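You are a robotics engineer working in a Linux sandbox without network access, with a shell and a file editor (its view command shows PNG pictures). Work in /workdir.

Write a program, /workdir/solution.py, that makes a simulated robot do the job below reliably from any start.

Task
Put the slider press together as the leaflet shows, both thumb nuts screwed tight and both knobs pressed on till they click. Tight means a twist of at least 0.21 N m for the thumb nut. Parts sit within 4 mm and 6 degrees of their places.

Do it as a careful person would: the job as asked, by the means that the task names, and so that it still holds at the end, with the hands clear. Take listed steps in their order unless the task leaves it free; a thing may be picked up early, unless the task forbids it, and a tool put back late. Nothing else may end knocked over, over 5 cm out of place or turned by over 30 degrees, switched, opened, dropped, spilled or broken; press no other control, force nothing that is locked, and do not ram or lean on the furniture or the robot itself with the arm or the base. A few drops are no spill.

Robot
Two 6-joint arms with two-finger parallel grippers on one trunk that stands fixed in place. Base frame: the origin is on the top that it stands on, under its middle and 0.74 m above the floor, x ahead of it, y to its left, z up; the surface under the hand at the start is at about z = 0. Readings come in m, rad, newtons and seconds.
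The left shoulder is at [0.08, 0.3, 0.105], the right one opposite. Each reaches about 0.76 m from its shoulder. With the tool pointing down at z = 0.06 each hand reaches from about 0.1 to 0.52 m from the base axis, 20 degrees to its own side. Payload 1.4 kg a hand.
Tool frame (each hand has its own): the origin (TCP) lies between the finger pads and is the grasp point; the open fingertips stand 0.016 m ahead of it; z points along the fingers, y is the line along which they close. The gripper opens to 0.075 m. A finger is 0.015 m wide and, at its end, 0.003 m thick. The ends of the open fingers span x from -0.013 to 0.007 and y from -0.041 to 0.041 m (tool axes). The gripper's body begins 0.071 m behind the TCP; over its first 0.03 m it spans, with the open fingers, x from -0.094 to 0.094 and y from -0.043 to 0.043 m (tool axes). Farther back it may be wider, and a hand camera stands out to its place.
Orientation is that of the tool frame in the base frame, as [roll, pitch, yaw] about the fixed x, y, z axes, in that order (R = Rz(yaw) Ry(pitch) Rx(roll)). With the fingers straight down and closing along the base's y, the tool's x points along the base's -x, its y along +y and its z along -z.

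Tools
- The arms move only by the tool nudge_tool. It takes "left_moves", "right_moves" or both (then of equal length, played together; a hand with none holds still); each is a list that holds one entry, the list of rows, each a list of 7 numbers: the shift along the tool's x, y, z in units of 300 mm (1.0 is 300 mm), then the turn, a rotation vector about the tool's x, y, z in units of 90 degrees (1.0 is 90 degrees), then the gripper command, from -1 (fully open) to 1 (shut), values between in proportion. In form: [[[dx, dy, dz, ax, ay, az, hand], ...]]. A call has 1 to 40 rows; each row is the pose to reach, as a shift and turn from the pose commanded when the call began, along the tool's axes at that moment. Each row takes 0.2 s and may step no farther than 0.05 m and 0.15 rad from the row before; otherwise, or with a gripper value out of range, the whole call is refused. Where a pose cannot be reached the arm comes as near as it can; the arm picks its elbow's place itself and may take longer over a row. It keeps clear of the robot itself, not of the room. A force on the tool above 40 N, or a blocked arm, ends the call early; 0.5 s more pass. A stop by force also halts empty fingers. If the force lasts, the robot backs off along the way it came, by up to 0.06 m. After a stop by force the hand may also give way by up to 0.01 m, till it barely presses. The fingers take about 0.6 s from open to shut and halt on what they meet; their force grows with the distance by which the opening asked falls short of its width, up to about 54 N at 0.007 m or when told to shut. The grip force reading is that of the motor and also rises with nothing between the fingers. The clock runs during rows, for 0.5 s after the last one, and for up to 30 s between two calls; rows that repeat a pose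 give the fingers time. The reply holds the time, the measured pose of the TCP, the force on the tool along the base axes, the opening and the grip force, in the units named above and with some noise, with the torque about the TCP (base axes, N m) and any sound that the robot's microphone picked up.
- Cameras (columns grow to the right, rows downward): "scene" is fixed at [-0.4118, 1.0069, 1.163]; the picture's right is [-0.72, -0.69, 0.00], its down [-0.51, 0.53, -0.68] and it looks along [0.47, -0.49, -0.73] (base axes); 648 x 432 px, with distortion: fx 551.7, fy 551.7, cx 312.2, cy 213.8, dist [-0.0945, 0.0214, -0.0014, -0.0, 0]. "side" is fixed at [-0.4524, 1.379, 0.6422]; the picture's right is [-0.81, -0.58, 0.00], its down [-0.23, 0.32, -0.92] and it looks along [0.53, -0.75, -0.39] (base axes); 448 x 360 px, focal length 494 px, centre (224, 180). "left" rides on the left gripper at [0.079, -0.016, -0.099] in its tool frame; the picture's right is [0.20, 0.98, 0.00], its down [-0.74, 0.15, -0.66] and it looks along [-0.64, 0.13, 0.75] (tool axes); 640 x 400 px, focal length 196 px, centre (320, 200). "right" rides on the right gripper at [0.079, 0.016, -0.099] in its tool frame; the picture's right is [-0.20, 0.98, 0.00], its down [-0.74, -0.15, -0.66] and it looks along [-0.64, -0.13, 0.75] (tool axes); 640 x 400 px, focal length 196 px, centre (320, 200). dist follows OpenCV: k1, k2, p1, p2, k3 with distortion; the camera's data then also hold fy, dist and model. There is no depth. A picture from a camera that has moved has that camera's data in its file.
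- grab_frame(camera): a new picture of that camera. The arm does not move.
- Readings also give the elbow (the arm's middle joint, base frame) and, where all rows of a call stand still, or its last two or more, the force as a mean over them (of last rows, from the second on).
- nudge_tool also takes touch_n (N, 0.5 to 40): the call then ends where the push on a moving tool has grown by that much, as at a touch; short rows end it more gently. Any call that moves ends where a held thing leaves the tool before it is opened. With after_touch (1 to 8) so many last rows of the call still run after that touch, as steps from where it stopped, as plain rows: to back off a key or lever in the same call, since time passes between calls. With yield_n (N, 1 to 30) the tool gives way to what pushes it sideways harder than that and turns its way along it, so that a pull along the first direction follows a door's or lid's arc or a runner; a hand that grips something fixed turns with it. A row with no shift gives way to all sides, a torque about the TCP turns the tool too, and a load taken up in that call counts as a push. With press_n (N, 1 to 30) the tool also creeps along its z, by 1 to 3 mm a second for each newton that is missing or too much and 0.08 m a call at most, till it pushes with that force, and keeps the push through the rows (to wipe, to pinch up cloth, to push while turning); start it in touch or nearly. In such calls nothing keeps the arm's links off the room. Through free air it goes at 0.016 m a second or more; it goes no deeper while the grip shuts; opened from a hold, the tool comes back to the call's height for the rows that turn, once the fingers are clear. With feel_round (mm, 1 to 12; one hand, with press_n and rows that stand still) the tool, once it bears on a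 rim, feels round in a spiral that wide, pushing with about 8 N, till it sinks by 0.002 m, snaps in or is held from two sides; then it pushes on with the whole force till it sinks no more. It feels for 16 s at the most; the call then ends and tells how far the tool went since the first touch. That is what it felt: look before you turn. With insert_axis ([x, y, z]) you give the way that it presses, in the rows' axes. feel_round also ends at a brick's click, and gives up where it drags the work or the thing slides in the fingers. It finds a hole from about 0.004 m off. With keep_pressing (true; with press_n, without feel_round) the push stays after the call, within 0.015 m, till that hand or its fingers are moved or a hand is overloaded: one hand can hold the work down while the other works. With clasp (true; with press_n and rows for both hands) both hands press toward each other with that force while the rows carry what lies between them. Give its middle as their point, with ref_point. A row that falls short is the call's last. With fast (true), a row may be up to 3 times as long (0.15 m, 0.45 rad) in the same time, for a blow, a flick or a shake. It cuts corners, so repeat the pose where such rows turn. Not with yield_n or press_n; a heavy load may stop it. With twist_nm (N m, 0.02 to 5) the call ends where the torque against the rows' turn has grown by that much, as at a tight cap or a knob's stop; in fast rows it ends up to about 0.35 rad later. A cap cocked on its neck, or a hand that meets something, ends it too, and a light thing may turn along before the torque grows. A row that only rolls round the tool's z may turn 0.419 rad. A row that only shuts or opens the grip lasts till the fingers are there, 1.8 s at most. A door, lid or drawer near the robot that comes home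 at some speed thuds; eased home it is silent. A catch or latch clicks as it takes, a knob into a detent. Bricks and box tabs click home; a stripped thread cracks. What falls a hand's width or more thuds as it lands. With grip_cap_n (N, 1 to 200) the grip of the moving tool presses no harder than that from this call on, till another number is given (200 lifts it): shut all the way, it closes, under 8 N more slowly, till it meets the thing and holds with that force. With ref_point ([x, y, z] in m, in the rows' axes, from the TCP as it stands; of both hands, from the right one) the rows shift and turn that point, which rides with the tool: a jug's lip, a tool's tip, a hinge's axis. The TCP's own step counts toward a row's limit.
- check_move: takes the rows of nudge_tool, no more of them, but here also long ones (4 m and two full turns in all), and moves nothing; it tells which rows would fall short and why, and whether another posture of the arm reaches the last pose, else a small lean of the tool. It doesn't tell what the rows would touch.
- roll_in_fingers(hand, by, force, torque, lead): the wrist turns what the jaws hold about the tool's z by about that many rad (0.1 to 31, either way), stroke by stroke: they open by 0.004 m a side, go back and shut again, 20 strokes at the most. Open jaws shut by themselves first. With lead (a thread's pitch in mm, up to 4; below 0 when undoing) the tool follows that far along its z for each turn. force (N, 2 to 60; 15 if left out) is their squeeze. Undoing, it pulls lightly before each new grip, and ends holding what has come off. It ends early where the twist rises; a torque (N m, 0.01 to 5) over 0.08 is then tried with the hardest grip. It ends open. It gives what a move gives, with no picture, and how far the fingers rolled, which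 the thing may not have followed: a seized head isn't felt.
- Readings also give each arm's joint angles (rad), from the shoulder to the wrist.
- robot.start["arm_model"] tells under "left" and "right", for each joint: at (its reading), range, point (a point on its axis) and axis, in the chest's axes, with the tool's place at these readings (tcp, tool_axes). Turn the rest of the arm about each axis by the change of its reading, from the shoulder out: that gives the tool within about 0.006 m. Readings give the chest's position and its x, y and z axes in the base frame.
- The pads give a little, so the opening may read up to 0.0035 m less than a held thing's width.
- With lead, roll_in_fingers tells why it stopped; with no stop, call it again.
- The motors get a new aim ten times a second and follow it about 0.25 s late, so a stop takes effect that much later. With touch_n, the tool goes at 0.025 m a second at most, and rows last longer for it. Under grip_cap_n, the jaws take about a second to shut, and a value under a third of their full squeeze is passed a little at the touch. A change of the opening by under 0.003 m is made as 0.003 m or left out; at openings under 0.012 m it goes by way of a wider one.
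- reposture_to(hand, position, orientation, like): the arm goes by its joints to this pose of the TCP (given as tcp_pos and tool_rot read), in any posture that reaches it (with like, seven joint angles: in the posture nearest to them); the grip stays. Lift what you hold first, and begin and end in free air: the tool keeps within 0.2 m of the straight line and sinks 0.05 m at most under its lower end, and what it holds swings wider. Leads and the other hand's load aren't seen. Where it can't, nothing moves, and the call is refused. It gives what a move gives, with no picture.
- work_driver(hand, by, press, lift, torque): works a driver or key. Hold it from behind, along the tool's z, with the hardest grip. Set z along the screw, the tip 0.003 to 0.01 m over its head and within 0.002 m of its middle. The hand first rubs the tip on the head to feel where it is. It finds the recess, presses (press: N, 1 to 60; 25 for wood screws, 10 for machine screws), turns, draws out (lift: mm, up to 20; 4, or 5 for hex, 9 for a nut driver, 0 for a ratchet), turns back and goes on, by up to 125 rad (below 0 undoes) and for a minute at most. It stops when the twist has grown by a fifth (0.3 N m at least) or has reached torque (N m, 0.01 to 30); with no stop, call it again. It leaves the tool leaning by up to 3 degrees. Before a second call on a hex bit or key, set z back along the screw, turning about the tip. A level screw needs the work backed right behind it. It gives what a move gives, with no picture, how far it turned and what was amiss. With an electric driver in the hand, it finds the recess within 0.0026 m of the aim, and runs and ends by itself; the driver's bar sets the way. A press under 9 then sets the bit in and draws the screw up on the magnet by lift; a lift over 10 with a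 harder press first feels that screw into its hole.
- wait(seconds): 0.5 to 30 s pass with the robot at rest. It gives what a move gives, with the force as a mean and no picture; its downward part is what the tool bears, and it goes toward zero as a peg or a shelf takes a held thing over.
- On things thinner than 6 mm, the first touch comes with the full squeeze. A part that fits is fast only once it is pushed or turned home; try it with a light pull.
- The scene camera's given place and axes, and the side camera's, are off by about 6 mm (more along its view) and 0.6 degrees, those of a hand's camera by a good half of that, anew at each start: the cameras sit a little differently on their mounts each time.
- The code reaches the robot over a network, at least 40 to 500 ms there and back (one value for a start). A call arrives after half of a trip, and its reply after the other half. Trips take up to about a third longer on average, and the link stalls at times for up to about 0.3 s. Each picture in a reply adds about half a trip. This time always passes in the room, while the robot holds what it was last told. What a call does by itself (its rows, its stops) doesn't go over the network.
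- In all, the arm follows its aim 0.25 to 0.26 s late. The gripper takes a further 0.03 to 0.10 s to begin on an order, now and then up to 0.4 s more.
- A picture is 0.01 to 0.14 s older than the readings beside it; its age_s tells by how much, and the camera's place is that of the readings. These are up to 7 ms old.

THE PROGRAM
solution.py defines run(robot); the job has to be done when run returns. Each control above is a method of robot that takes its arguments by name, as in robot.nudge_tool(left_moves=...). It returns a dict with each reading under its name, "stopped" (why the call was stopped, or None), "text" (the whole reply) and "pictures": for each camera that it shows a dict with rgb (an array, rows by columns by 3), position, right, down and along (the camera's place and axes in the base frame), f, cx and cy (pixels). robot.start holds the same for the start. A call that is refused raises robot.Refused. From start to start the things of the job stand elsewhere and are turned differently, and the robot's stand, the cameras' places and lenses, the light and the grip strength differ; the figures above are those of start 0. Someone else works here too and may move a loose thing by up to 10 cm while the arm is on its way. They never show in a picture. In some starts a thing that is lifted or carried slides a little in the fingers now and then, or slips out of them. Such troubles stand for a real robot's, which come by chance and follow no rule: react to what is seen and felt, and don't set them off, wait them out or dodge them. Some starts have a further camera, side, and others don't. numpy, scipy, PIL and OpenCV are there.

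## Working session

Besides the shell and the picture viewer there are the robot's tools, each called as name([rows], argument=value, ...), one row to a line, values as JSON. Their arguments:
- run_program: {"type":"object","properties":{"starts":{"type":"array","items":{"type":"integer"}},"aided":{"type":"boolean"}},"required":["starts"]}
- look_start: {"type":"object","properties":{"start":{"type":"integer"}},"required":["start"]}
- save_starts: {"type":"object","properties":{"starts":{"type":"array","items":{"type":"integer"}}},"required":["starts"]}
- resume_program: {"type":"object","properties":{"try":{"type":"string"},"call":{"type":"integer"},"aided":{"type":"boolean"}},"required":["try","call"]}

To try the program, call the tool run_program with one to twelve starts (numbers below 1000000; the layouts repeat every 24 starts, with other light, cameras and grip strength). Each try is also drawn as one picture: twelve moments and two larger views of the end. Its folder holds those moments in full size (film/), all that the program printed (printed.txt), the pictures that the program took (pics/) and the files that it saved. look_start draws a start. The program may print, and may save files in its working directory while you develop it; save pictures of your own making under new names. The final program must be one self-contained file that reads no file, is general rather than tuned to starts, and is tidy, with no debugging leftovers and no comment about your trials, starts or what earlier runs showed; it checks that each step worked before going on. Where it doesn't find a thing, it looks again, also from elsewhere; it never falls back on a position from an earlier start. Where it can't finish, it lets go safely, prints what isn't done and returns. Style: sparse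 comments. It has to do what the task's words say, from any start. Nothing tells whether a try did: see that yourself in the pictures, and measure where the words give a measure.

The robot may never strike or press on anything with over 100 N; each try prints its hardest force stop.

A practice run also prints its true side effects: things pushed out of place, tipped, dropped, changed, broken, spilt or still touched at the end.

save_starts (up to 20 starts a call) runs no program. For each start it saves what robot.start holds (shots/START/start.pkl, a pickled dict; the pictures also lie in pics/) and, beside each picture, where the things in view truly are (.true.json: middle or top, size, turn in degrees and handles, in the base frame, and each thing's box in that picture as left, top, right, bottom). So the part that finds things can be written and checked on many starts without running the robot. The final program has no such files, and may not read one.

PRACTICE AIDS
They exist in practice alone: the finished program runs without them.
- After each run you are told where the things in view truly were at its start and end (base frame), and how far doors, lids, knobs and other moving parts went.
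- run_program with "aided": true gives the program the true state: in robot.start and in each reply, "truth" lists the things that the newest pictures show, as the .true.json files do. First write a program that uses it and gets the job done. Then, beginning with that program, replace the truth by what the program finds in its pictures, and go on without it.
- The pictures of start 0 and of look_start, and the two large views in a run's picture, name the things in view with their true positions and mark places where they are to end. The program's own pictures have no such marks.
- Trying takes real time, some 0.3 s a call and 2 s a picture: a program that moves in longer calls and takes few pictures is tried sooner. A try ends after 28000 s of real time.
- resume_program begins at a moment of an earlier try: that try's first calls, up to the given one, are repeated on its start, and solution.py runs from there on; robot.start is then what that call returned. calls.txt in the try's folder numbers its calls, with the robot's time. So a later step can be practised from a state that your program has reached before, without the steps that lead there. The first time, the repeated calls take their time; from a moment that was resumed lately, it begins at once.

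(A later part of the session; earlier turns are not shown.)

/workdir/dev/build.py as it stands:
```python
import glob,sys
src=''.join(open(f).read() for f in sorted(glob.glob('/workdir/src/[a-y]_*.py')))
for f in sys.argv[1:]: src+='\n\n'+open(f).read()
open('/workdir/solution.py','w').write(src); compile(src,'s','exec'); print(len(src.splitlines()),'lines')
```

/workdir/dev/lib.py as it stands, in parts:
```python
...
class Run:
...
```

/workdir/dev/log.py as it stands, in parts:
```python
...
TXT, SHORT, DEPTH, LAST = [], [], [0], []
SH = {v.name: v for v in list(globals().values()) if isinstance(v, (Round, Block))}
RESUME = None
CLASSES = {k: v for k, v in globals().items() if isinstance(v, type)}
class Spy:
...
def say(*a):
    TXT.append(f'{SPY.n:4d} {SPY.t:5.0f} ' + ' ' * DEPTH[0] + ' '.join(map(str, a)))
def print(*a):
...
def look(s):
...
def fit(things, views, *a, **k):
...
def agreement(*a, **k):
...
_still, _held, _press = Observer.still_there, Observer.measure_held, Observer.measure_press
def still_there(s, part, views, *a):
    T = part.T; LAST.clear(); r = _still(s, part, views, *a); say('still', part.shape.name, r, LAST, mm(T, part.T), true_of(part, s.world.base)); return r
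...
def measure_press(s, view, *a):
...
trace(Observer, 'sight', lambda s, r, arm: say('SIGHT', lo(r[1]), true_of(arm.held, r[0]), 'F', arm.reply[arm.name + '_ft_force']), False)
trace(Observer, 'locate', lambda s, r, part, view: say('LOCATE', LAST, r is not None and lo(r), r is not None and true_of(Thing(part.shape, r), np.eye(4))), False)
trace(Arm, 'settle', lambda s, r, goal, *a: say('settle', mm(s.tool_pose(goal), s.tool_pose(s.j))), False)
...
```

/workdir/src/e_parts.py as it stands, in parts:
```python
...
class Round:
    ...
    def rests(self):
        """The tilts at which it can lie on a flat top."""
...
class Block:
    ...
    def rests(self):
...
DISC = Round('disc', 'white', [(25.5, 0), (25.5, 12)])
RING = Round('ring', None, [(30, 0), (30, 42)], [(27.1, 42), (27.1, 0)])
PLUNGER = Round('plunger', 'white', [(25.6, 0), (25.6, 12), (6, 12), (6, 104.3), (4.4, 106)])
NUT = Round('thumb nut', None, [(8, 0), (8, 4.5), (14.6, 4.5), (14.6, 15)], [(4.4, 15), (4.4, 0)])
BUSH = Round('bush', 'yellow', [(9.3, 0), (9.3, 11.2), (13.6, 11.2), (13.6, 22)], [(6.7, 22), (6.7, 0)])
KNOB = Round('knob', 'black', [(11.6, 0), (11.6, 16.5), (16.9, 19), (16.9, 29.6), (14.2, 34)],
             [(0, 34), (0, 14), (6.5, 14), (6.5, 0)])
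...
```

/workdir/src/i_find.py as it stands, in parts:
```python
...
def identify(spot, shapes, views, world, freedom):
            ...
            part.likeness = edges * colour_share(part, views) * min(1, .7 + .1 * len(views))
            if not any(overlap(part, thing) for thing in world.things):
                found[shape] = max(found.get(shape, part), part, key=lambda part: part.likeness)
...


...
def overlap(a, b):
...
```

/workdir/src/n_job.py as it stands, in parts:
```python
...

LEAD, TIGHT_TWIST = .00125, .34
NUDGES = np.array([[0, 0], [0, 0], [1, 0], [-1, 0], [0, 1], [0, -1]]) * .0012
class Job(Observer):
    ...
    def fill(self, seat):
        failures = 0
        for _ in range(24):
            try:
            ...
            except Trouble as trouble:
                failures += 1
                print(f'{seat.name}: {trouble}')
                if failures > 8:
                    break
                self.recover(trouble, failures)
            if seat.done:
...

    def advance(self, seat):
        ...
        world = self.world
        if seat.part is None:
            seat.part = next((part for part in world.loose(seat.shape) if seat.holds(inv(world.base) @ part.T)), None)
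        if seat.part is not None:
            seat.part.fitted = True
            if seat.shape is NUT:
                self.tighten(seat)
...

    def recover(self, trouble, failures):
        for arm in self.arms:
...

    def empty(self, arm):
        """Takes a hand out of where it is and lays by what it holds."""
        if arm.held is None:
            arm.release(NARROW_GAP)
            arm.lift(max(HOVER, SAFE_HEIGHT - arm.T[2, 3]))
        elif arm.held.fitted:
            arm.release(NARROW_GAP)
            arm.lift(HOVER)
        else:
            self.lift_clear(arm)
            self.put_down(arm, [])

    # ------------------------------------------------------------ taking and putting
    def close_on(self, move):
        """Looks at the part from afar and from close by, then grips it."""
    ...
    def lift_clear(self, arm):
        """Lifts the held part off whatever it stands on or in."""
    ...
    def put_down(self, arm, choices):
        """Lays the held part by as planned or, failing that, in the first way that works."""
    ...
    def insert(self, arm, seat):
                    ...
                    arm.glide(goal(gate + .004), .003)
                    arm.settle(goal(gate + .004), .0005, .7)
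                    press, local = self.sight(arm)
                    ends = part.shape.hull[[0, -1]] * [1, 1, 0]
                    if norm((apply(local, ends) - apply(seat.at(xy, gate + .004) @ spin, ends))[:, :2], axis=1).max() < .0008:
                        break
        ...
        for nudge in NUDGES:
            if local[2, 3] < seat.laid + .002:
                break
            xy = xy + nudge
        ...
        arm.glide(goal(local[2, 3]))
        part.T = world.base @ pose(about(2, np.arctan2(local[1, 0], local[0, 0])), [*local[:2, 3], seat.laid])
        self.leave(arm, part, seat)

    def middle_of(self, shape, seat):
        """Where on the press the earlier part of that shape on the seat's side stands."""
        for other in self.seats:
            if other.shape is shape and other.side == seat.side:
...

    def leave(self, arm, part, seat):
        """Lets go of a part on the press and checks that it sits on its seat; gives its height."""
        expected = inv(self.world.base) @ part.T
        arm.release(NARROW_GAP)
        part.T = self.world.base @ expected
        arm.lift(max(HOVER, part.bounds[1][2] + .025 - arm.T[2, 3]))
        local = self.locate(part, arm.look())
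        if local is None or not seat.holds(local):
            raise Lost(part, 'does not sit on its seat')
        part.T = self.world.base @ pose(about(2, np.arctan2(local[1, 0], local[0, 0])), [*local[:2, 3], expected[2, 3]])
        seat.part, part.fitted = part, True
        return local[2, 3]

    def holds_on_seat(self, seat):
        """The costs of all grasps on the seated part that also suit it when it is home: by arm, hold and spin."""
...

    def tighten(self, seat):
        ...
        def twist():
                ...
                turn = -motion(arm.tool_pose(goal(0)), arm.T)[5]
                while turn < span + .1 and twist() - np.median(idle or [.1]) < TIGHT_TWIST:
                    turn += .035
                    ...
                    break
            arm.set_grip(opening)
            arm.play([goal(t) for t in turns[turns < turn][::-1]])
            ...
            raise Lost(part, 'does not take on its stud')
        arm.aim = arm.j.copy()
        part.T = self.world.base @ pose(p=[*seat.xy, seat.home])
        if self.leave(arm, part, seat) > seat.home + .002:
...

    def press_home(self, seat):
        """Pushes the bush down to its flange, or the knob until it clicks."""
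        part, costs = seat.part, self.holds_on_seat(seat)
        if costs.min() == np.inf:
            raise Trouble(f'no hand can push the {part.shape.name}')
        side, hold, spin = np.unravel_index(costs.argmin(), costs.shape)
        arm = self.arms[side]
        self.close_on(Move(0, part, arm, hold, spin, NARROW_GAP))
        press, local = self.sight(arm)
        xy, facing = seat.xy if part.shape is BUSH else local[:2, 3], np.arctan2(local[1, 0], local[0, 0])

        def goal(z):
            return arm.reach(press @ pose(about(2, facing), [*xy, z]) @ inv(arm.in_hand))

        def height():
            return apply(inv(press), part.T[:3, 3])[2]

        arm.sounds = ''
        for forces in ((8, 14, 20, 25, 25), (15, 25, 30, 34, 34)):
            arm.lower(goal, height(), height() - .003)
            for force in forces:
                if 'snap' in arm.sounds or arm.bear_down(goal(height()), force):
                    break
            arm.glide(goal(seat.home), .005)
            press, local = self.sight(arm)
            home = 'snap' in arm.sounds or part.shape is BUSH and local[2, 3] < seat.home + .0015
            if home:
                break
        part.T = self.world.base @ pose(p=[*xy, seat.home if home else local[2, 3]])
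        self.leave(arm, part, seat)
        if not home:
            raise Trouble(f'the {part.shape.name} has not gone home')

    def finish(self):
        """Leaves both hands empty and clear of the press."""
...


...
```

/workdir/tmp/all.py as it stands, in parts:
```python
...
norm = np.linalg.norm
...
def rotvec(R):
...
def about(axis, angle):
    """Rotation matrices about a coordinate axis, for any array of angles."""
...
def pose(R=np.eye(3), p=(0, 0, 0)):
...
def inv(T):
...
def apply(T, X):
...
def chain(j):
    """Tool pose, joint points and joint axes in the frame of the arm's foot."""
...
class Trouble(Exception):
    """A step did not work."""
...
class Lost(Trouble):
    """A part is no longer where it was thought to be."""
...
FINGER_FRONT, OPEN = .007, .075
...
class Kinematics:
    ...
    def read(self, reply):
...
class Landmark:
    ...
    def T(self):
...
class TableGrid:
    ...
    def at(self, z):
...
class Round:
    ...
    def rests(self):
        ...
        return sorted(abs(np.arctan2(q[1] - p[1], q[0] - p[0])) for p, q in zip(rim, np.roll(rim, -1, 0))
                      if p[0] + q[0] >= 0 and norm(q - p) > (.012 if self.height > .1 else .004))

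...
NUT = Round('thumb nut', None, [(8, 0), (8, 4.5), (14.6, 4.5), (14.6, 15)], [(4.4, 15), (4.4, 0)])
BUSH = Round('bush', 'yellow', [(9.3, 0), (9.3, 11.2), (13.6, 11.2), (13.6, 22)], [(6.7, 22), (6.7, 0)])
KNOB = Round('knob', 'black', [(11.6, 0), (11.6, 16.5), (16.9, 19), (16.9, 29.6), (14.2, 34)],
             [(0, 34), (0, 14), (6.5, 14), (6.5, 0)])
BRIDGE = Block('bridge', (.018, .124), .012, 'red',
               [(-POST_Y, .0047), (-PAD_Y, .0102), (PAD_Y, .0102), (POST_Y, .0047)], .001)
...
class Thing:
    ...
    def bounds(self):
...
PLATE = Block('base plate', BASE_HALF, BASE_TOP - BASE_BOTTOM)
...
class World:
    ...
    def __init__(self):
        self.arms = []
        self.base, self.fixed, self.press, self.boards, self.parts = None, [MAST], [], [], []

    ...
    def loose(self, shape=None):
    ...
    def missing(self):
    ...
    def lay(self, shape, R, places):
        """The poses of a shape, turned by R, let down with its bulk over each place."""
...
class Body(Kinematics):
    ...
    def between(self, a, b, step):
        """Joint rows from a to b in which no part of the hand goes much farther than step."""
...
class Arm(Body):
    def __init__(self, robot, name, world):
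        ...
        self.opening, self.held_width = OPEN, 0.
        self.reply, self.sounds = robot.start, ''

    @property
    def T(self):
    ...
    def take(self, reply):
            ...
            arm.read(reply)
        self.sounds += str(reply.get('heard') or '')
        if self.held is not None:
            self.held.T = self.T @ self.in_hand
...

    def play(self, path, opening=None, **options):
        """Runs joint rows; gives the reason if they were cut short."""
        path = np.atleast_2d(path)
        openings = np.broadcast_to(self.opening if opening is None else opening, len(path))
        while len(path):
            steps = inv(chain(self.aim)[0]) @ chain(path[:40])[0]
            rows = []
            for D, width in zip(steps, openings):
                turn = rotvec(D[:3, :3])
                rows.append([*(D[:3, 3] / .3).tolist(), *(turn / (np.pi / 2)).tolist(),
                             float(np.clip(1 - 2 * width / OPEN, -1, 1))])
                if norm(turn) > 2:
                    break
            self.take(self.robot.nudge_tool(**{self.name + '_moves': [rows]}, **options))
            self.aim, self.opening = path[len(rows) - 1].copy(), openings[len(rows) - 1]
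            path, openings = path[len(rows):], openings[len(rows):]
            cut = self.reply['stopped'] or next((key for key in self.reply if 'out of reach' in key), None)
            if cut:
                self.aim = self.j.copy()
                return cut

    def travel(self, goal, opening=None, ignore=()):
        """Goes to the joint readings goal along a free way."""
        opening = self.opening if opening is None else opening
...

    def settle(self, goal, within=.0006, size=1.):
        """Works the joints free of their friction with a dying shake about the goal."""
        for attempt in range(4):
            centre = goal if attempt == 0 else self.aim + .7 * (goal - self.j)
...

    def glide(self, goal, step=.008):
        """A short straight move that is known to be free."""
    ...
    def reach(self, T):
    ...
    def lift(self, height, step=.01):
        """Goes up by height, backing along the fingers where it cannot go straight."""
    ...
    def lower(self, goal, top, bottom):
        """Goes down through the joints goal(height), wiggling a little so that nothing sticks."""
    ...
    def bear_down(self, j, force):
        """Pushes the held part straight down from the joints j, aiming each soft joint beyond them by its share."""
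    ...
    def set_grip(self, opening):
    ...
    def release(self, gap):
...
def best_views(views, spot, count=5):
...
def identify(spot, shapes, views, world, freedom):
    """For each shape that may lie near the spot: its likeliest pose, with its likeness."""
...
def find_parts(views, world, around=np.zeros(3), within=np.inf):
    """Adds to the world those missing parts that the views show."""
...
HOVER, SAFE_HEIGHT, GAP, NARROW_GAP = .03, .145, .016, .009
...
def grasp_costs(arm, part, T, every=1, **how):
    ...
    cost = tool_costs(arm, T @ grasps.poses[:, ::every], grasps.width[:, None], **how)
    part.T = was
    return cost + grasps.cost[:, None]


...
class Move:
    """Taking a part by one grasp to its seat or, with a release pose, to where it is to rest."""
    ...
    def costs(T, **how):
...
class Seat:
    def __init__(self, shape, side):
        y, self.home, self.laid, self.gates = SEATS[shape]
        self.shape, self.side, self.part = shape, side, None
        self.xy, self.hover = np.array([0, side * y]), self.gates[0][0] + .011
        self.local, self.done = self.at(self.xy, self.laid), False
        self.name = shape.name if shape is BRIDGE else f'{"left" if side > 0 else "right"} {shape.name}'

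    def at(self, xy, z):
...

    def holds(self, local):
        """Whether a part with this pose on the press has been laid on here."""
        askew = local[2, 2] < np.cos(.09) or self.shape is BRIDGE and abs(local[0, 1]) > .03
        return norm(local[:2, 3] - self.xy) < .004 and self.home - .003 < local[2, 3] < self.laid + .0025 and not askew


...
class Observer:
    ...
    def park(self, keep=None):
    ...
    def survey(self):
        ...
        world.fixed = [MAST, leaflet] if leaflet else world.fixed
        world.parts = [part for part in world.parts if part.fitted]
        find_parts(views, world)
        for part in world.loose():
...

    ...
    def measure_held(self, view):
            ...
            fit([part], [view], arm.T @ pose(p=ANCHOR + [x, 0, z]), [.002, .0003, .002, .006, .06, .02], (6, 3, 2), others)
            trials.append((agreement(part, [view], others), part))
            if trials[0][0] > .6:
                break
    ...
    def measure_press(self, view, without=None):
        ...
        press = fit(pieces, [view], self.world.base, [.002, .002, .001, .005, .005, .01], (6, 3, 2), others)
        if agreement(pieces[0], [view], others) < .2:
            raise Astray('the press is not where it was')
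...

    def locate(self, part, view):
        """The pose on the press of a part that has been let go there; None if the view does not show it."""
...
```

```bash
cd /workdir/dev; cat > t_tw.py <<'EOF'
from lib import *
for run in sys.argv[1:]:
    R=Run(run); C=R.L['calls']
    idx=[i for i,c in enumerate(C) if 'twist_nm' in c[2]]
    idle=[]
    for i in idx:
        n,_,kw,r=C[i]; a='left' if 'left_moves' in kw else 'right'
        if not r['stopped']: idle.append(r[a+'_torque'][2]); rows=len(kw[a+'_moves'][0]); continue
        print(run[-2:],n,a,'rows',rows,'idle',len(idle),np.round([min(idle or [0]),np.median(idle or [0]),max(idle or [0])],2),'|',r['stopped'][:17],end=' '); idle=[]
        for k in range(i,i+12):
            r=C[k][3]; print(f"{r[a+'_torque'][2]:.2f}/{np.degrees(r[a+'_tool_rot'][2]):.1f}",end=' ')
            if r[a+'_grip_force']<10: break
        print()
EOF
python3 t_tw.py 023_start1 023_start53 023_start59 023_start60; cd ..; grep -h "LOCATE" runs/023*/log.txt | cut -c14-120 | sort -k2 | awk '{print}' | head -70
```

```text
t1 528 left rows 2 idle 32 [-0.05  0.11  0.16] | stopped in row 16 -0.11/92.7 0.17/92.5 0.31/91.3 0.40/89.7 0.44/87.8 0.45/86.4 0.47/84.6 0.09/81.5 
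t1 702 left rows 2 idle 34 [-0.07  0.12  0.33] | stopped in row 4  -0.17/-156.0 0.17/-156.3 0.31/-156.6 0.46/-158.0 0.13/-160.6 
53 850 right rows 19 idle 18 [0.02 0.08 0.18] | stopped in row 4  -0.06/-83.6 0.15/-83.9 0.39/-84.4 0.43/-86.4 0.12/-88.7 
53 1021 left rows 2 idle 34 [-0.03  0.1   0.5 ] | stopped in row 4  -0.14/-146.1 0.17/-146.3 0.38/-147.1 0.47/-148.5 0.09/-150.9 
59 492 left rows 19 idle 18 [0.03 0.1  0.16] | stopped in row 5  -0.09/-176.2 0.21/-176.5 0.32/-177.4 0.35/-179.5 0.44/179.1 0.48/177.1 0.08/174.6 
59 659 right rows 2 idle 32 [-0.03  0.12  0.19] | stopped in row 18 -0.03/163.7 0.25/163.5 0.35/162.3 0.43/161.0 0.47/159.0 0.06/156.6 
60 483 right rows 19 idle 18 [-0.01  0.12  0.16] | stopped in row 4  -0.01/-95.5 0.20/-95.8 0.37/-96.7 0.43/-98.8 0.47/-100.0 0.08/-103.0 
60 657 left rows 2 idle 34 [0.05 0.11 0.46] | stopped in row 3  -0.06/-140.5 0.21/-140.7 0.44/-141.1 0.61/-142.4 0.06/-145.4 
LOCATE [0.27, 0.7] [  0.5 106.8 122.7] tilt [-0.2  0.3] true-est [-0.5  0.2 -0.2] t0
LOCATE [0.36, 0.26] False False
LOCATE [0.42, 0.74] [  -1.  -106.7  124. ] tilt [-0.  -0.4] true-est [ 1.  -0.3 -1.5] t0
LOCATE [0.47, 0.68] [  2.6  42.8 127.8] tilt [-0.5 -0.5] true-est [-2.4 -1.7  2.2] t0
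LOCATE [0.57, 0.58] [ 0.3 40.9 17.7] tilt [-0.   0.2] true-est [-0.3  1.1  1.3] t0
LOCATE [0.57, 0.66] [  1.1 -41.7 128.4] tilt [-0.9  0.7] true-est [-1.9 -0.5  1.7] t0
LOCATE [0.57, 0.74] [  -0.5 -108.   123.6] tilt [-0.4 -0.1] true-est [ 0.5  1.  -1.1] t0
LOCATE [0.6, 0.63] [ -0.3 -42.1 113.4] tilt [ 0.1 -0.5] true-est [-0.7 -0.8 -0.4] t2
LOCATE [0.6, 0.65] [  1.1 -42.  127.2] tilt [-0.7  0.7] true-est [-1.9 -1.2  1.8] t0
LOCATE [0.6, 0.71] [  0.1  42.1 113.6] tilt [-0.4  0.5] true-est [-0.  -0.2 -0.6] t0
LOCATE [0.63, 0.71] [ -0.8 -40.9 104.4] tilt [-0.7  0.5] true-est [-0.1 -1.2 -1.4] t0
LOCATE [0.63, 0.74] [  0.8 106.8 115.7] tilt [-0.3 -0.1] true-est [-0.7  0.2 -1.2] t0
LOCATE [0.63, 0.75] [  0.9 107.3 115.1] tilt [-0.3 -0.1] true-est [-0.9 -0.2 -0.6] t0
LOCATE [0.64, 0.76] [ -0.1 105.7 123.7] tilt [-0.8 -0.6] true-est [ 0.2  1.4 -1.2] t0
LOCATE [0.66, 0.68] [ -0.6 -40.7 104.3] tilt [-0.6  0.5] true-est [ 0.7 -2.4 -1.3] t1
LOCATE [0.66, 0.69] [ -0.5  41.9 104.5] tilt [-0.8  0. ] true-est [ 0.7 -0.9 -1.5] t1
LOCATE [0.68, 0.66] [  1.  -41.8  36.5] tilt [-0.   0.2] true-est [-1.  -0.3  0.5] t0
LOCATE [0.69, 0.79] [  -0.7 -106.7  116.1] tilt [-0.6  0.2] true-est [ 0.8 -0.3 -1.6] t0
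LOCATE [0.7, 0.69] [  1.6  41.6 126.6] tilt [-0.6  0.4] true-est [-2.4  0.3  2.4] t0
LOCATE [0.7, 0.71] [  2.2  41.4 127.9] tilt [-0.7  0.4] true-est [-3.   0.5  2.1] t0
LOCATE [0.71, 0.61] [  0.4 -41.4 113.8] tilt [0.3 0.7] true-est [-1.5 -0.7  0.3] t1
LOCATE [0.73, 0.67] [  1.9  40.8 126.8] tilt [-0.6  0.5] true-est [-2.7  0.   2.2] t0
LOCATE [0.73, 0.75] [  -1.  -107.2  124.4] tilt [-0.4 -0.3] true-est [ 1.   0.3 -1.9] t0
LOCATE [0.74, 0.74] [ 0.1 41.4 18.9] tilt [-0.4 -0.1] true-est [0.1 0.6 0.1] t0
LOCATE [0.74, 0.77] [ -0.5 107.2 122.9] tilt [-1.  0.] true-est [ 0.6 -0.2 -0.4] t0
LOCATE [0.74, 0.93] [-1.1 41.7 25.6] tilt [ 0.3 -0.1] true-est [ 1.1  0.3 -0.6] t0
LOCATE [0.77, 0.65] [ 0.1 42.4 36.5] tilt [ 0.  -0.3] true-est [-1.1 -0.1  0.5] t0
LOCATE [0.79, 0.69] [  0.7 -42.5  35.4] tilt [0.1 0.1] true-est [-0.8  0.5  1.6] t0
LOCATE [0.82, 0.77] [ 1.  41.8 36.3] tilt [-0.1 -0.1] true-est [-1.   1.3  0.7] t0
LOCATE [0.82, 0.78] [ 1.4 42.3 35.8] tilt [-0.2  0.1] true-est [-1.2 -1.4  1.2] t0
LOCATE [0.83, 0.69] [ -0.8 106.8 115.9] tilt [-0.9 -0.3] true-est [ 1.   0.3 -1.4] t0
LOCATE [0.83, 0.73] [  -0.8 -107.9  124.3] tilt [-0.2 -0.4] true-est [ 0.8  1.  -1.8] t0
LOCATE [0.83, 0.74] [ -1.   42.  104.4] tilt [-1.1  0.4] true-est [ 0.2 -0.1 -0.4] t2
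LOCATE [0.83, 0.95] [ -0.7 -42.2  25.3] tilt [ 0.1 -0. ] true-est [ 0.7 -0.8 -0.3] t0
LOCATE [0.84, 0.7] [  0.7 -40.7  36.1] tilt [0.1 0.4] true-est [-0.8 -1.7  0.9] t0
LOCATE [0.84, 0.7] [  1.6 -42.  128.3] tilt [-0.5  0.9] true-est [-2.5 -0.3  1.7] t0
LOCATE [0.84, 0.93] [ -0.3 -42.   24.7] tilt [-0. -0.] true-est [ 0.3 -1.   0.3] t0
LOCATE [0.84, 0.94] [-0.6 41.9 25.3] tilt [ 0.2 -0. ] true-est [ 0.6  0.1 -0.3] t0
LOCATE [0.85, 0.71] [  0.  -41.   18.3] tilt [-0.6 -0.3] true-est [ 0.2 -0.8  0.7] t0
LOCATE [0.85, 0.76] [ -0.2 -40.8  36.4] tilt [0.2 0.2] true-est [-0.9 -1.3  0.6] t0
LOCATE [0.86, 0.95] [ -0.5 -41.7  25.1] tilt [0.1 0.1] true-est [ 0.4 -0.3 -0.1] t0
LOCATE [0.88, 0.64] [  0.2 -41.2  19. ] tilt [-0.6 -0.4] true-est [-0.  -0.7  0. ] t0
LOCATE [0.89, 0.67] [ 0.2 41.1 19.4] tilt [-0.5  0.3] true-est [ 0.   0.8 -0.4] t0
LOCATE [0.89, 0.68] [  0.6 107.6 122.6] tilt [-0.3 -0.1] true-est [-0.6 -0.6 -0.1] t0
LOCATE [0.91, 0.55] [  0.1 -42.3  19.1] tilt [-0.5  0.7] true-est [ 0.1  0.1 -0.1] t0
LOCATE [0.91, 0.73] [ 1.4 42.8 36.3] tilt [-0.1  0. ] true-est [-1.3 -0.8  0.7] t0
LOCATE [0.91, 0.78] [  0.8   0.9 103.1] tilt [-0.4  0.2] true-est [-0.8 -1.9 -0.1] t0
LOCATE [0.92, 0.7] [  1.8 -41.8 127.2] tilt [-0.6  0.8] true-est [-1.6 -0.5  1.8] t0
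LOCATE [0.93, 0.63] [  2.4  40.8 112.6] tilt [0.4 0.1] true-est [-2.4  0.1  0.4] t1
LOCATE [0.93, 0.71] [ -0.1 -41.5  19.3] tilt [-0.3 -0.1] true-est [ 0.2 -0.5 -0.3] t0
LOCATE [0.93, 0.79] [  0.6   0.4 103. ] tilt [0.  0.2] true-est [-0.7 -1.4 -0. ] t0
LOCATE [0.93, 0.82] [  1.1  -0.1 103. ] tilt [ 0.1 -0.2] true-est [-0.1  0.1 -0. ] t0
LOCATE [0.93, 0.93] [ -0.5 -42.   25.9] tilt [0.1 0.2] true-est [ 0.5 -0.  -0.9] t0
LOCATE [0.94, 0.73] [  -0.1 -107.   116.2] tilt [-0.3 -0.7] true-est [ 0.1  0.1 -1.7] t0
LOCATE [0.95, 0.43] [  0.5 -42.  113. ] tilt [-0.3  0.4] true-est [ -0.5  -0.1 -10. ] t0
LOCATE [0.95, 0.68] [ 0.2 42.1 19.5] tilt [0.6 0.4] true-est [-0.4 -0.2 -0.5] t0
LOCATE [0.95, 0.71] [  -0.2 -108.3  116.6] tilt [-0. -1.] true-est [ 0.2  1.4 -2.1] t0
LOCATE [0.95, 0.74] [  0.5  -0.2 102.4] tilt [0.3 0.5] true-est [-0.5  0.2  0.6] t0
LOCATE [0.95, 0.77] [   0.7 -106.2  115.5] tilt [0.3 0.2] true-est [-0.8 -0.8 -1. ] t0
LOCATE [0.95, 0.9] [-0.5 42.4 25.8] tilt [-0.  -0.3] true-est [ 0.5 -0.4 -0.8] t0
LOCATE [0.96, 0.69] [ -0.1 105.9 115.9] tilt [-0.8 -0.5] true-est [ 0.2  1.1 -1.4] t0
LOCATE [0.97, 0.79] [ 0.9 44.1 27.2] tilt [0.1 0. ] true-est [-0.9 -3.1 -2.2] t0
```

```bash
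cd /workdir/dev; python3 - <<'EOF'
s=open('t_dim3.py').read()
s=s.replace("    ][k]","""    (BUSH,'bush','yellow',[(8.3,0),(9.8,1.6),(9.8,12),(13.6,12),(13.6,22)],[(7.1,22),(7.1,0)],[(1,2,0),(2,3,1),(3,4,0),(4,5,1),(0,6,1),(5,6,0),(4,None,1),(0,None,1)]),
    (KNOB,'knob','black',[(9.6,0),(11.7,2.3),(11.7,17.1),(16.6,20),(16.6,30.1),(13.8,34)],[(0,34),(0,14),(6.5,14),(6.5,0)],[(1,2,0),(3,4,0),(5,6,1),(6,None,0),(7,None,0),(0,9,1),(5,None,1),(0,None,1)]),
    (NUT,'thumb nut',None,[(7.5,0),(7.5,5.2),(14.9,5.2),(14.9,15.2)],[(4.3,15.2),(4.3,0)],[(0,1,0),(1,2,1),(2,3,0),(3,4,1),(4,5,0),(0,5,1),(0,None,1),(3,None,1),(0,None,0)]),
    ][k]""")
open('t_dim3.py','w').write(s)
EOF
OMP_NUM_THREADS=1 python3 t_dim3.py 5 6 7
```

```text
knob [(8.5, 0.0), (11.8, 2.6), (11.8, 17.2), (16.6, 20.1), (16.6, 30.1), (13.8, 34.0)] [(0.0, 34.0), (-0.0, 14.0), (6.5, 14.0), (6.5, 0.0)]
knob: t1h 0.3±0.9 (1.1,0.79) t1r -0.3±0.6 (1.2,0.72) 60h 0.2±1.0 (1.6,0.75) 60r -1.2±0.8 (1.5,0.71) 
bush [(7.9, 0.0), (9.8, 1.6), (9.8, 12.2), (13.5, 12.2), (13.5, 22.0)] [(7.2, 22.0), (7.2, 0.0)]
bush: t1h 0.0±1.0 (1.1,0.79) t1r -2.7±0.6 (0.8,0.82) 53h 0.2±0.7 (0.3,0.79) 59h 0.3±0.8 (0.4,0.75) 60h -0.5±1.4 (1.0,0.79) 60r -3.6±1.5 (0.9,0.80) 
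thumb nut [(7.5, 0.0), (7.5, 5.4), (15.1, 5.4), (15.1, 15.2)] [(4.2, 15.2), (4.2, 0.0)]
thumb nut: t1h -0.3±1.5 (0.5,0.76) t1r 1.5±1.2 (0.9,0.75) 53h -1.6±1.0 (0.5,0.79) 53r -0.3±1.4 (0.5,0.79) 59h 0.2±0.9 (0.9,0.81) 59r 0.7±0.6 (0.6,0.81) 60h -2.1±2.2 (0.9,0.68) 60r 1.1±1.7 (0.9,0.80) 
```

```bash
cd /workdir; cd dev; python3 -c "
from lib import *
for s in (NUT,BUSH,KNOB,PLUNGER): print(s.name,np.degrees(s.rests()))"; cd ..; python3 - <<'EOF'
import re
def sub(f,a,b,n=1):
    s=open(f).read(); assert s.count(a)>=1,(f,a); open(f,'w').write(s.replace(a,b) if n==0 else s.replace(a,b,n))
f='src/e_parts.py'
sub(f,"[(30, 0), (30, 42)], [(27.1, 42), (27.1, 0)]","[(29.85, 0), (29.85, 42)], [(27.35, 42), (27.35, 0)]")
sub(f,"[(25.6, 0), (25.6, 12), (6, 12), (6, 104.3), (4.4, 106)]","[(25.7, 0), (25.7, 12.4), (5.95, 12.4), (5.95, 104.4), (4.4, 106.3)]")
sub(f,"[(8, 0), (8, 4.5), (14.6, 4.5), (14.6, 15)], [(4.4, 15), (4.4, 0)]","[(7.7, 0), (7.7, 5.2), (15, 5.2), (15, 15.1)], [(4.2, 15.1), (4.2, 0)]")
sub(f,"[(9.3, 0), (9.3, 11.2), (13.6, 11.2), (13.6, 22)], [(6.7, 22), (6.7, 0)]","[(8, 0), (9.8, 1.6), (9.8, 12.2), (13.6, 12.2), (13.6, 22)], [(7.1, 22), (7.1, 0)]")
sub(f,"[(11.6, 0), (11.6, 16.5), (16.9, 19), (16.9, 29.6), (14.2, 34)]","[(8.9, 0), (11.8, 2.5), (11.8, 17.2), (16.6, 20.1), (16.6, 30.1), (13.8, 34)]")
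sub('src/i_find.py',"if not any(overlap(part, thing) for thing in world.things):","if not any(overlap(part, thing) for thing in world.things if thing not in world.boards):")
EOF
cd dev; python3 -c "
from lib import *
for s in (NUT,BUSH,KNOB,PLUNGER): print(s.name,np.degrees(s.rests()))"; python3 t_id.py | tail -3; (OMP_NUM_THREADS=1 python3 t_find.py > ../tmp/find.txt 2>&1 &)
```

```text
thumb nut [  0.    34.29  90.   180.  ]
bush [  0.  69.  90. 180.]
knob [  0.    74.41  90.   121.53 180.  ]
plunger [  0.   101.99]
thumb nut [  0.    35.46  90.   180.  ]
bush [  0.    70.28  90.   180.  ]
knob [  0.    74.74  90.   125.68 180.  ]
plunger [  0.    90.   102.12]
(np.float64(9.419288574355576), array([245.4, 492.9,  25.6])) -> 9.957544308558576 [245.49 492.81  23.47] 0.580036807638811 ['board']
0.9346555504851315 [0.25 0.49 0.02] [-0.14  0.1   0.98]
[{'name': 'forming ring', 'centre': [0.243, 0.492, 0.026], 'size': [0.06, 0.06, 0.042], 'yaw': -3.0, 'tilt': 10, 'foot_top_z': [-0.002, 0.054]}, {'name': 'forming ring', 'centre': [0.279, 0.298, 0.029], 'size': [0.06, 0.06, 0.042], 'yaw': 152.0, 'tilt': 0, 'foot_top_z': [0.008, 0.05]}]
```

```bash
cd /workdir; pkill -f t_find.py; cat > dev/ed.py <<'EOF'
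def sub(f,a,b):
    f=__import__('glob').glob('/workdir/src/'+f+'_*.py')[0] if len(f)==1 else f
    s=open(f).read(); assert s.count(a)==1,(f,s.count(a),a); open(f,'w').write(s.replace(a,b))
def cut(f,a,b,new):
    """replace from a up to (not including) b"""
    f=__import__('glob').glob('/workdir/src/'+f+'_*.py')[0] if len(f)==1 else f
    s=open(f).read(); assert s.count(a)==1,(f,s.count(a),a); i=s.index(a); j=s.index(b,i) if b else len(s); open(f,'w').write(s[:i]+new+s[j:])
EOF
cd dev; python3 - <<'EOF'
from ed import *
sub('e',"(.012 if self.height > .1 else .004)","(.015 if self.height > .1 else .004)")
sub('e',"(16.6, 30.1), (13.8, 34)","(16.6, 29.9), (13.95, 34)")
# motion
cut('g',"    def play(self, path","    def travel(",'''    def play(self, path, opening=None, **options):
        """Runs joint rows; gives the reason if they were cut short."""
        path = np.vstack([self.between(a, b, .045) for a, b in zip([self.aim, *path], path)])
        self.opening = self.opening if opening is None else opening
        hand = float(np.clip(1 - 2 * self.opening / OPEN, -1, 1))
        while len(path):
            rows = []
            for D in inv(chain(self.aim)[0]) @ chain(path[:40])[0]:
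                turn = rotvec(D[:3, :3])
                rows.append([*(D[:3, 3] / .3).tolist(), *(turn / (np.pi / 2)).tolist(), hand])
                if norm(turn) > 2:
                    break
            try:
                self.take(self.robot.nudge_tool(**{self.name + '_moves': [rows]}, **options))
            except self.robot.Refused as refusal:
                raise Trouble(f'a move was refused: {refusal}') from refusal
            self.aim, path = path[len(rows) - 1].copy(), path[len(rows):]
            cut = self.reply['stopped'] or next((key for key in self.reply if 'out of reach' in key), None)
            if cut:
                self.aim = self.j.copy()
                return cut

''')
sub('g',"        self.reply, self.sounds = robot.start, ''\n","        self.reply = robot.start\n")
sub('g',"        self.sounds += str(reply.get('heard') or '')\n","        self.world.heard += str(reply.get('heard') or '')\n")
sub('f',"        self.arms = []\n","        self.arms, self.heard = [], ''\n")
sub('g',"    def settle(self, goal, within=.0006, size=1.):","    def settle(self, goal, within, size=1.):")
sub('g',"for attempt in range(4):","for attempt in range(3):")
# looking
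cut('m',"        world.parts = [part for part in world.parts if part.fitted]\n","    def still_there(",'''        world.parts = [part for part in world.parts if part.fitted or (
            part.stands and self.still_there(Thing(part.shape, part.T), best_views(views, part.centre), part))]
        find_parts(views, world)
        for part in world.loose():
            if not part.stands and part.shape is not BRIDGE and part in world.parts:
                self.inspect(part)

    def views_of(self, spot, count):
        views = []
        for arm in self.arms:
            arm.lift(SAFE_HEIGHT - arm.T[2, 3])
        for arm, j in vantages(self.world, spot, self.rng, count):
            self.park(arm)
            arm.travel(j, OPEN)
            views.append(arm.look())
        return views

    def inspect(self, part):
        """Looks from several sides at where a part was thought to be, and takes what lies there from these views."""
        world = self.world
        part.T = world.lay(part.shape, part.T[:3, :3], part.centre)[0]
        spot, views = part.centre, self.views_of(part.centre, 3)
        world.parts.remove(part)
        for other in world.loose():
            near = [view for view in best_views(views, other.centre) if norm(view.eye - other.centre) < .35]
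            if len(near) > 1 and not self.still_there(Thing(other.shape, other.T), near, other):
                world.parts.remove(other)
        if part.shape is not BRIDGE:
            world.parts += [found for found in identify(spot, [part.shape], views, world, 2) if found.likeness > .85]
        find_parts(views, world, spot, .2)

''')
sub('m',"            trials.append((agreement(part, [view], others), part))\n","            trials.append((agreement(part, [view], others) - .04 * bool(trials), part))\n")
sub('m',"        if agreement(pieces[0], [view], others) < .2:","        if max(agreement(piece, [view], others) for piece in pieces if piece.shape in (PLATE, BRIDGE)) < .25:")
cut('m',"    def locate(",None,'''    def locate(self, part, seat, view):
        """The pose on the press of a part that is somewhere on its way down to the seat; None if the view does not show it."""
        press, trials = self.measure_press(view, part), []
        others = [Thing(thing.shape, press @ inv(self.world.base) @ thing.T) for thing in self.world.assembly if thing is not part]
        for z in np.arange(seat.home, seat.hover - .008, .003):
            probe, lean = Thing(part.shape, press @ pose(p=[*seat.xy, z])), .02 if z < seat.laid + .002 else .06
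            fit([probe], [view], pose(p=probe.T[:3, 3]), [.0015, .0015, .0015, lean, lean, .02], (5, 3, 2), others)
            trials.append((agreement(probe, [view], others), inv(press) @ probe.T))
        share, local = max(trials, key=lambda trial: trial[0])
        return local if share > .45 else None
''')
# job
sub('n',"        failures = 0\n","        self.world.heard = ''\n")
sub('n',"                failures += 1\n","                seat.failures += 1\n")
sub('n',"if failures > 8:","if seat.failures > 8:")
sub('n',"self.recover(trouble, failures)","self.recover(trouble, seat)")
sub('j',"self.shape, self.side, self.part = shape, side, None","self.shape, self.side, self.part, self.failures = shape, side, None, 0")
cut('n',"    def recover(","    def empty(",'''    def recover(self, trouble, seat):
        """Frees the hands and finds out again where things are."""
        world = self.world
        for arm in self.arms:
            try:
                self.empty(arm)
            except Lost as lost:
                trouble = lost
        if isinstance(trouble, Lost) and trouble.part in world.parts:
            part, local = trouble.part, None
            part.fitted, seat.part = False, None
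            if part.shape is seat.shape and norm(apply(inv(world.base), part.centre)[:2] - seat.xy) < .02:
                for view in self.views_of(apply(world.base @ seat.local, part.shape.bulk), 2):
                    local = self.locate(part, seat, view) if local is None else local
            if local is None:
                self.inspect(part)
            else:
                part.T = world.base @ local
        if isinstance(trouble, Astray) or world.missing() or seat.failures % 4 == 0:
            self.survey()

''')
sub('n',"""            arm.release(NARROW_GAP)
            arm.lift(max(HOVER, SAFE_HEIGHT - arm.T[2, 3]))
        elif arm.held.fitted:
            arm.release(NARROW_GAP)
            arm.lift(HOVER)
        else:
            self.lift_clear(arm)
            self.put_down(arm, [])
""","""            if arm.opening == 0:
                arm.release(NARROW_GAP)
            arm.lift(SAFE_HEIGHT - arm.T[2, 3])
        elif arm.held.fitted:
            arm.release(NARROW_GAP)
            arm.lift(HOVER)
        else:
            self.lift_clear(arm)
            self.put_down(arm, [])
""")
sub('n',"arm.settle(goal(gate + .004), .0005, .7)","arm.settle(goal(gate + .004), .0007, .7)")
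sub('n',"axis=1).max() < .0008:","axis=1).max() < .001:")
sub('n',"            if local[2, 3] < seat.laid + .002:\n","            if local[2, 3] < seat.laid + seat.slack:\n")
sub('j',"        self.local, self.done = self.at(self.xy, self.laid), False\n","        self.local, self.done = self.at(self.xy, self.laid), False\n        self.slack = min(.004, .55 * (self.gates[-1][0] - self.laid))\n")
sub('j',"self.home - .003 < local[2, 3] < self.laid + .0025 and not askew","self.home - .004 < local[2, 3] < self.laid + self.slack and not askew")
cut('n',"    def leave(","    def holds_on_seat(",'''    def leave(self, arm, part, seat):
        """Lets go of a part on the press and checks that it sits on its seat."""
        part.T, was = part.T, part.T
        arm.release(NARROW_GAP)
        part.T = was
        arm.lift(max(HOVER, part.bounds[1][2] + .025 - arm.T[2, 3]))
        local = self.locate(part, seat, arm.look())
        if local is None or not seat.holds(local):
            raise Lost(part, 'does not sit on its seat')
        seat.take(part, local, self.world.base)

'''.replace("        part.T, was = part.T, part.T\n","").replace("        part.T = was\n",""))
sub('j',"    def holds(self, local):",'''    def take(self, part, local, base):
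        """Notes a part that has been seen to sit here."""
        self.part, self.seen, part.fitted = part, local[2, 3], True
        part.T = base @ pose(about(2, np.arctan2(local[1, 0], local[0, 0])), [*local[:2, 3], np.clip(self.seen, self.home, self.laid)])

    def holds(self, local):''')
sub('j',"self.shape, self.side, self.part, self.failures = shape, side, None, 0","self.shape, self.side, self.part, self.seen, self.failures = shape, side, None, np.inf, 0")
cut('n',"        if seat.part is None:\n            seat.part = next","            if seat.shape is NUT:",'''        for part in world.loose(seat.shape):
            if seat.part is None and seat.holds(inv(world.base) @ part.T):
                seat.take(part, inv(world.base) @ part.T, world.base)
        if seat.part is not None:
''')
sub('n',"        part.T = world.base @ pose(about(2, np.arctan2(local[1, 0], local[0, 0])), [*local[:2, 3], seat.laid])\n","")
cut('n',"                while turn < span + .1 and twist()","            arm.set_grip(opening)",'''                # The fingers may creep round on the nut before the full twist is reached.
                for needed in np.maximum(TIGHT_TWIST - .01 * np.arange(30), LEAST_TWIST):
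                    if turn > span + .1 or twist() - np.median(idle or [.1]) > needed:
                        break
                    turn += .035
                    arm.play([goal(turn)] * 3)
                if twist() - np.median(idle or [.1]) > needed:
                    break
''')
sub('n',"LEAD, TIGHT_TWIST = .00125, .34","LEAD, TIGHT_TWIST, LEAST_TWIST = .00125, .38, .29")
cut('n',"        arm.aim = arm.j.copy()\n        part.T = self.world.base @ pose(p=[*seat.xy, seat.home])","    def press_home(",'''        self.leave(arm, part, seat)
        if seat.seen > seat.home + .003:
            raise Trouble('the nut is stiff before it is down')

''')
cut('n',"        part, costs = seat.part, self.holds_on_seat(seat)\n        if costs.min()","    def finish(",'''        part, costs = seat.part, self.holds_on_seat(seat)

        def clicked():
            return part.shape is KNOB and 'snap' in self.world.heard

        if clicked():
            return
        if costs.min() == np.inf:
            raise Trouble(f'no hand can push the {part.shape.name}')
        side, hold, spin = np.unravel_index(costs.argmin(), costs.shape)
        arm = self.arms[side]
        self.close_on(Move(0, part, arm, hold, spin, NARROW_GAP))
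        press, local = self.sight(arm)
        xy, facing = seat.xy if part.shape is BUSH else local[:2, 3], np.arctan2(local[1, 0], local[0, 0])

        def goal(z):
            return arm.reach(press @ pose(about(2, facing), [*xy, z]) @ inv(arm.in_hand))

        def height():
            return apply(inv(press), part.T[:3, 3])[2]

        arm.lower(goal, height(), height() - .003)
        for force in (8, 14, 20, 25, 25) + (30, 34, 34) * (part.shape is KNOB or seat.failures > 0):
            if clicked() or arm.bear_down(goal(height()), force):
                break
        arm.glide(goal(seat.home), .005)
        self.leave(arm, part, seat)
        if not (clicked() or part.shape is BUSH and seat.seen < seat.home + .002):
            raise Trouble(f'the {part.shape.name} has not gone home')

''')
sub('log.py',"lambda s, r, part, view: say('LOCATE', LAST,","lambda s, r, part, seat, view: say('LOCATE', LAST,")
sub('log.py',"TXT.append(f'{SPY.n:4d} {SPY.t:5.0f} '","TXT.append(f'{SPY.n:4d} {SPY.t:5.0f} {time.time() - T0:5.0f} '")
sub('log.py',"RESUME = None\n","RESUME, T0 = None, time.time()\n")
EOF
cd ..; python3 dev/build.py dev/log.py; sed -n '/def tighten/,/def press_home/p' src/n_job.py; cd dev; (OMP_NUM_THREADS=1 python3 t_find.py > ../tmp/find.txt 2>&1 &)
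```

```text
2226 lines
    def tighten(self, seat):
        """Screws the nut down stroke by stroke until the twist says that it is tight."""
        part, costs, grasps = seat.part, self.holds_on_seat(seat), GRASPS[NUT]
        free = np.isfinite(costs)
        runs = np.cumprod([np.roll(free, k, 2) for k in range(14)], 0).sum(0)
        choice = np.where(runs > 2, runs - 12 * np.abs(grasps.pitch)[:, None] - 5 * grasps.cost[:, None], -np.inf)
        if choice.max() == -np.inf:
            raise Trouble('no hand can turn the nut')
        side, hold, spin = np.unravel_index(choice.argmax(), choice.shape)
        arm, span = self.arms[side], deg(10) * (runs[side, hold, spin] - 1)
        self.close_on(Move(0, part, arm, hold, spin, NARROW_GAP))
        press, local = self.sight(arm)
        arm.held, z, opening = None, local[2, 3] - .001, arm.width + NARROW_GAP
        facing, turns = np.arctan2(local[1, 0], local[0, 0]), np.linspace(0, span, 2 + int(span / .12))

        def goal(turn):
            height = max(z - LEAD * turn / (2 * np.pi), seat.home - .001)
            return arm.reach(press @ pose(about(2, facing - turn), [*seat.xy, height]) @ inv(arm.in_hand))

        def twist():
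            return arm.reply[arm.name + '_torque'][2]

        idle = []
        for _ in range(int(12 * 2 * np.pi / span)):
            arm.glide(goal(0))
            arm.set_grip(0)
            if arm.width < .02:
                raise Lost(part, 'is no longer on its stud')
            if arm.play([goal(turn) for turn in turns], twist_nm=.3) is None:
                idle.append(twist())
                turn = span
            else:
                turn = -motion(arm.tool_pose(goal(0)), arm.T)[5]
                # The fingers may creep round on the nut before the full twist is reached.
                for needed in np.maximum(TIGHT_TWIST - .01 * np.arange(30), LEAST_TWIST):
                    if turn > span + .1 or twist() - np.median(idle or [.1]) > needed:
                        break
                    turn += .035
                    arm.play([goal(turn)] * 3)
                if twist() - np.median(idle or [.1]) > needed:
                    break
            arm.set_grip(opening)
            arm.play([goal(t) for t in turns[turns < turn][::-1]])
            z -= LEAD * turn / (2 * np.pi)
        else:
            raise Lost(part, 'does not take on its stud')
        self.leave(arm, part, seat)
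        if seat.seen > seat.home + .003:
            raise Trouble('the nut is stiff before it is down')

    def press_home(self, seat):
```

```bash
cd /workdir; sleep 560; cat tmp/find.txt
```

```text
48 leaf [1. 1.] -0.6 t 0 63 miss [] idge 1.13 3; 
50 leaf [1. 4.] -2.3 t 0 76 miss [] knob 0.77 2 t123/122; bush 0.73 1 t70/71; 
51 leaf [ 1. -1.] 0.8 t 0 35 miss [] ring 0.83 0; bush 0.75 1 t70/71; 
55 leaf [ 1. -1.] 0.1 t 0 31 miss [] 
57 leaf [1. 2.] -0.8 t 0 70 miss [] idge 1.07 3 t3/3; bush 0.85 1 t180/180; ring 1.03 1 t13/9; 
61 leaf [1. 1.] -0.7 t 0 51 miss [] knob 0.91 3 t2/0; nger 0.82 2;  nut 0.80 1;  nut 0.79 1 t35/33; 
62 leaf [1. 2.] -1.5 t 0 29 miss [] 
64 leaf [ 2. -0.] 0.4 t 0 62 miss [] knob 0.79 2 t75/74;  nut 0.79 1; 
65 leaf [ 2. -0.] 0.4 t 0 90 miss [] knob 0.84 3 t75/74;  nut 0.71 1 t36/44; 
66 leaf [1. 1.] -0.3 t 0 56 miss []  nut 0.79 1; 
69 leaf [ 2. -1.] 0.5 t 0 64 miss []  nut 0.79 1 t40/42; 
71 leaf [0. 0.] -0.3 t 0 27 miss [] 
52 leaf [2. 0.] -0.1 t 0 29 miss [] 
53 leaf [-0.  3.] -0.9 t 0 44 miss [] 
54 leaf [ 2. -1.] 0.0 t 0 27 miss [] idge 1.00 3 t5/3; 
56 leaf [-2. -1.] 1.2 t 0 28 miss [] 
58 leaf [2. 4.] -2.2 t 0 45 miss []  nut 0.85 3;  nut 0.84 1; 
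59 leaf [-1. -1.] 0.1 t 0 51 miss [] 
60 leaf [-1.  3.] -0.5 t 0 29 miss [] bush 0.93 3; 
63 leaf [2. 1.] -0.7 t 0 48 miss [] ring 1.05 3 t13/10; 
67 leaf [-0. -0.] 0.4 t 0 29 miss [] 
70 leaf [ 0. -1.] 0.2 t 0 55 miss [] disc 1.02 3; ring 0.90 3; 
20 leaf [ 1. -0.] 0.5 t 0 57 miss []  nut 0.78 2 t45/46; 
```

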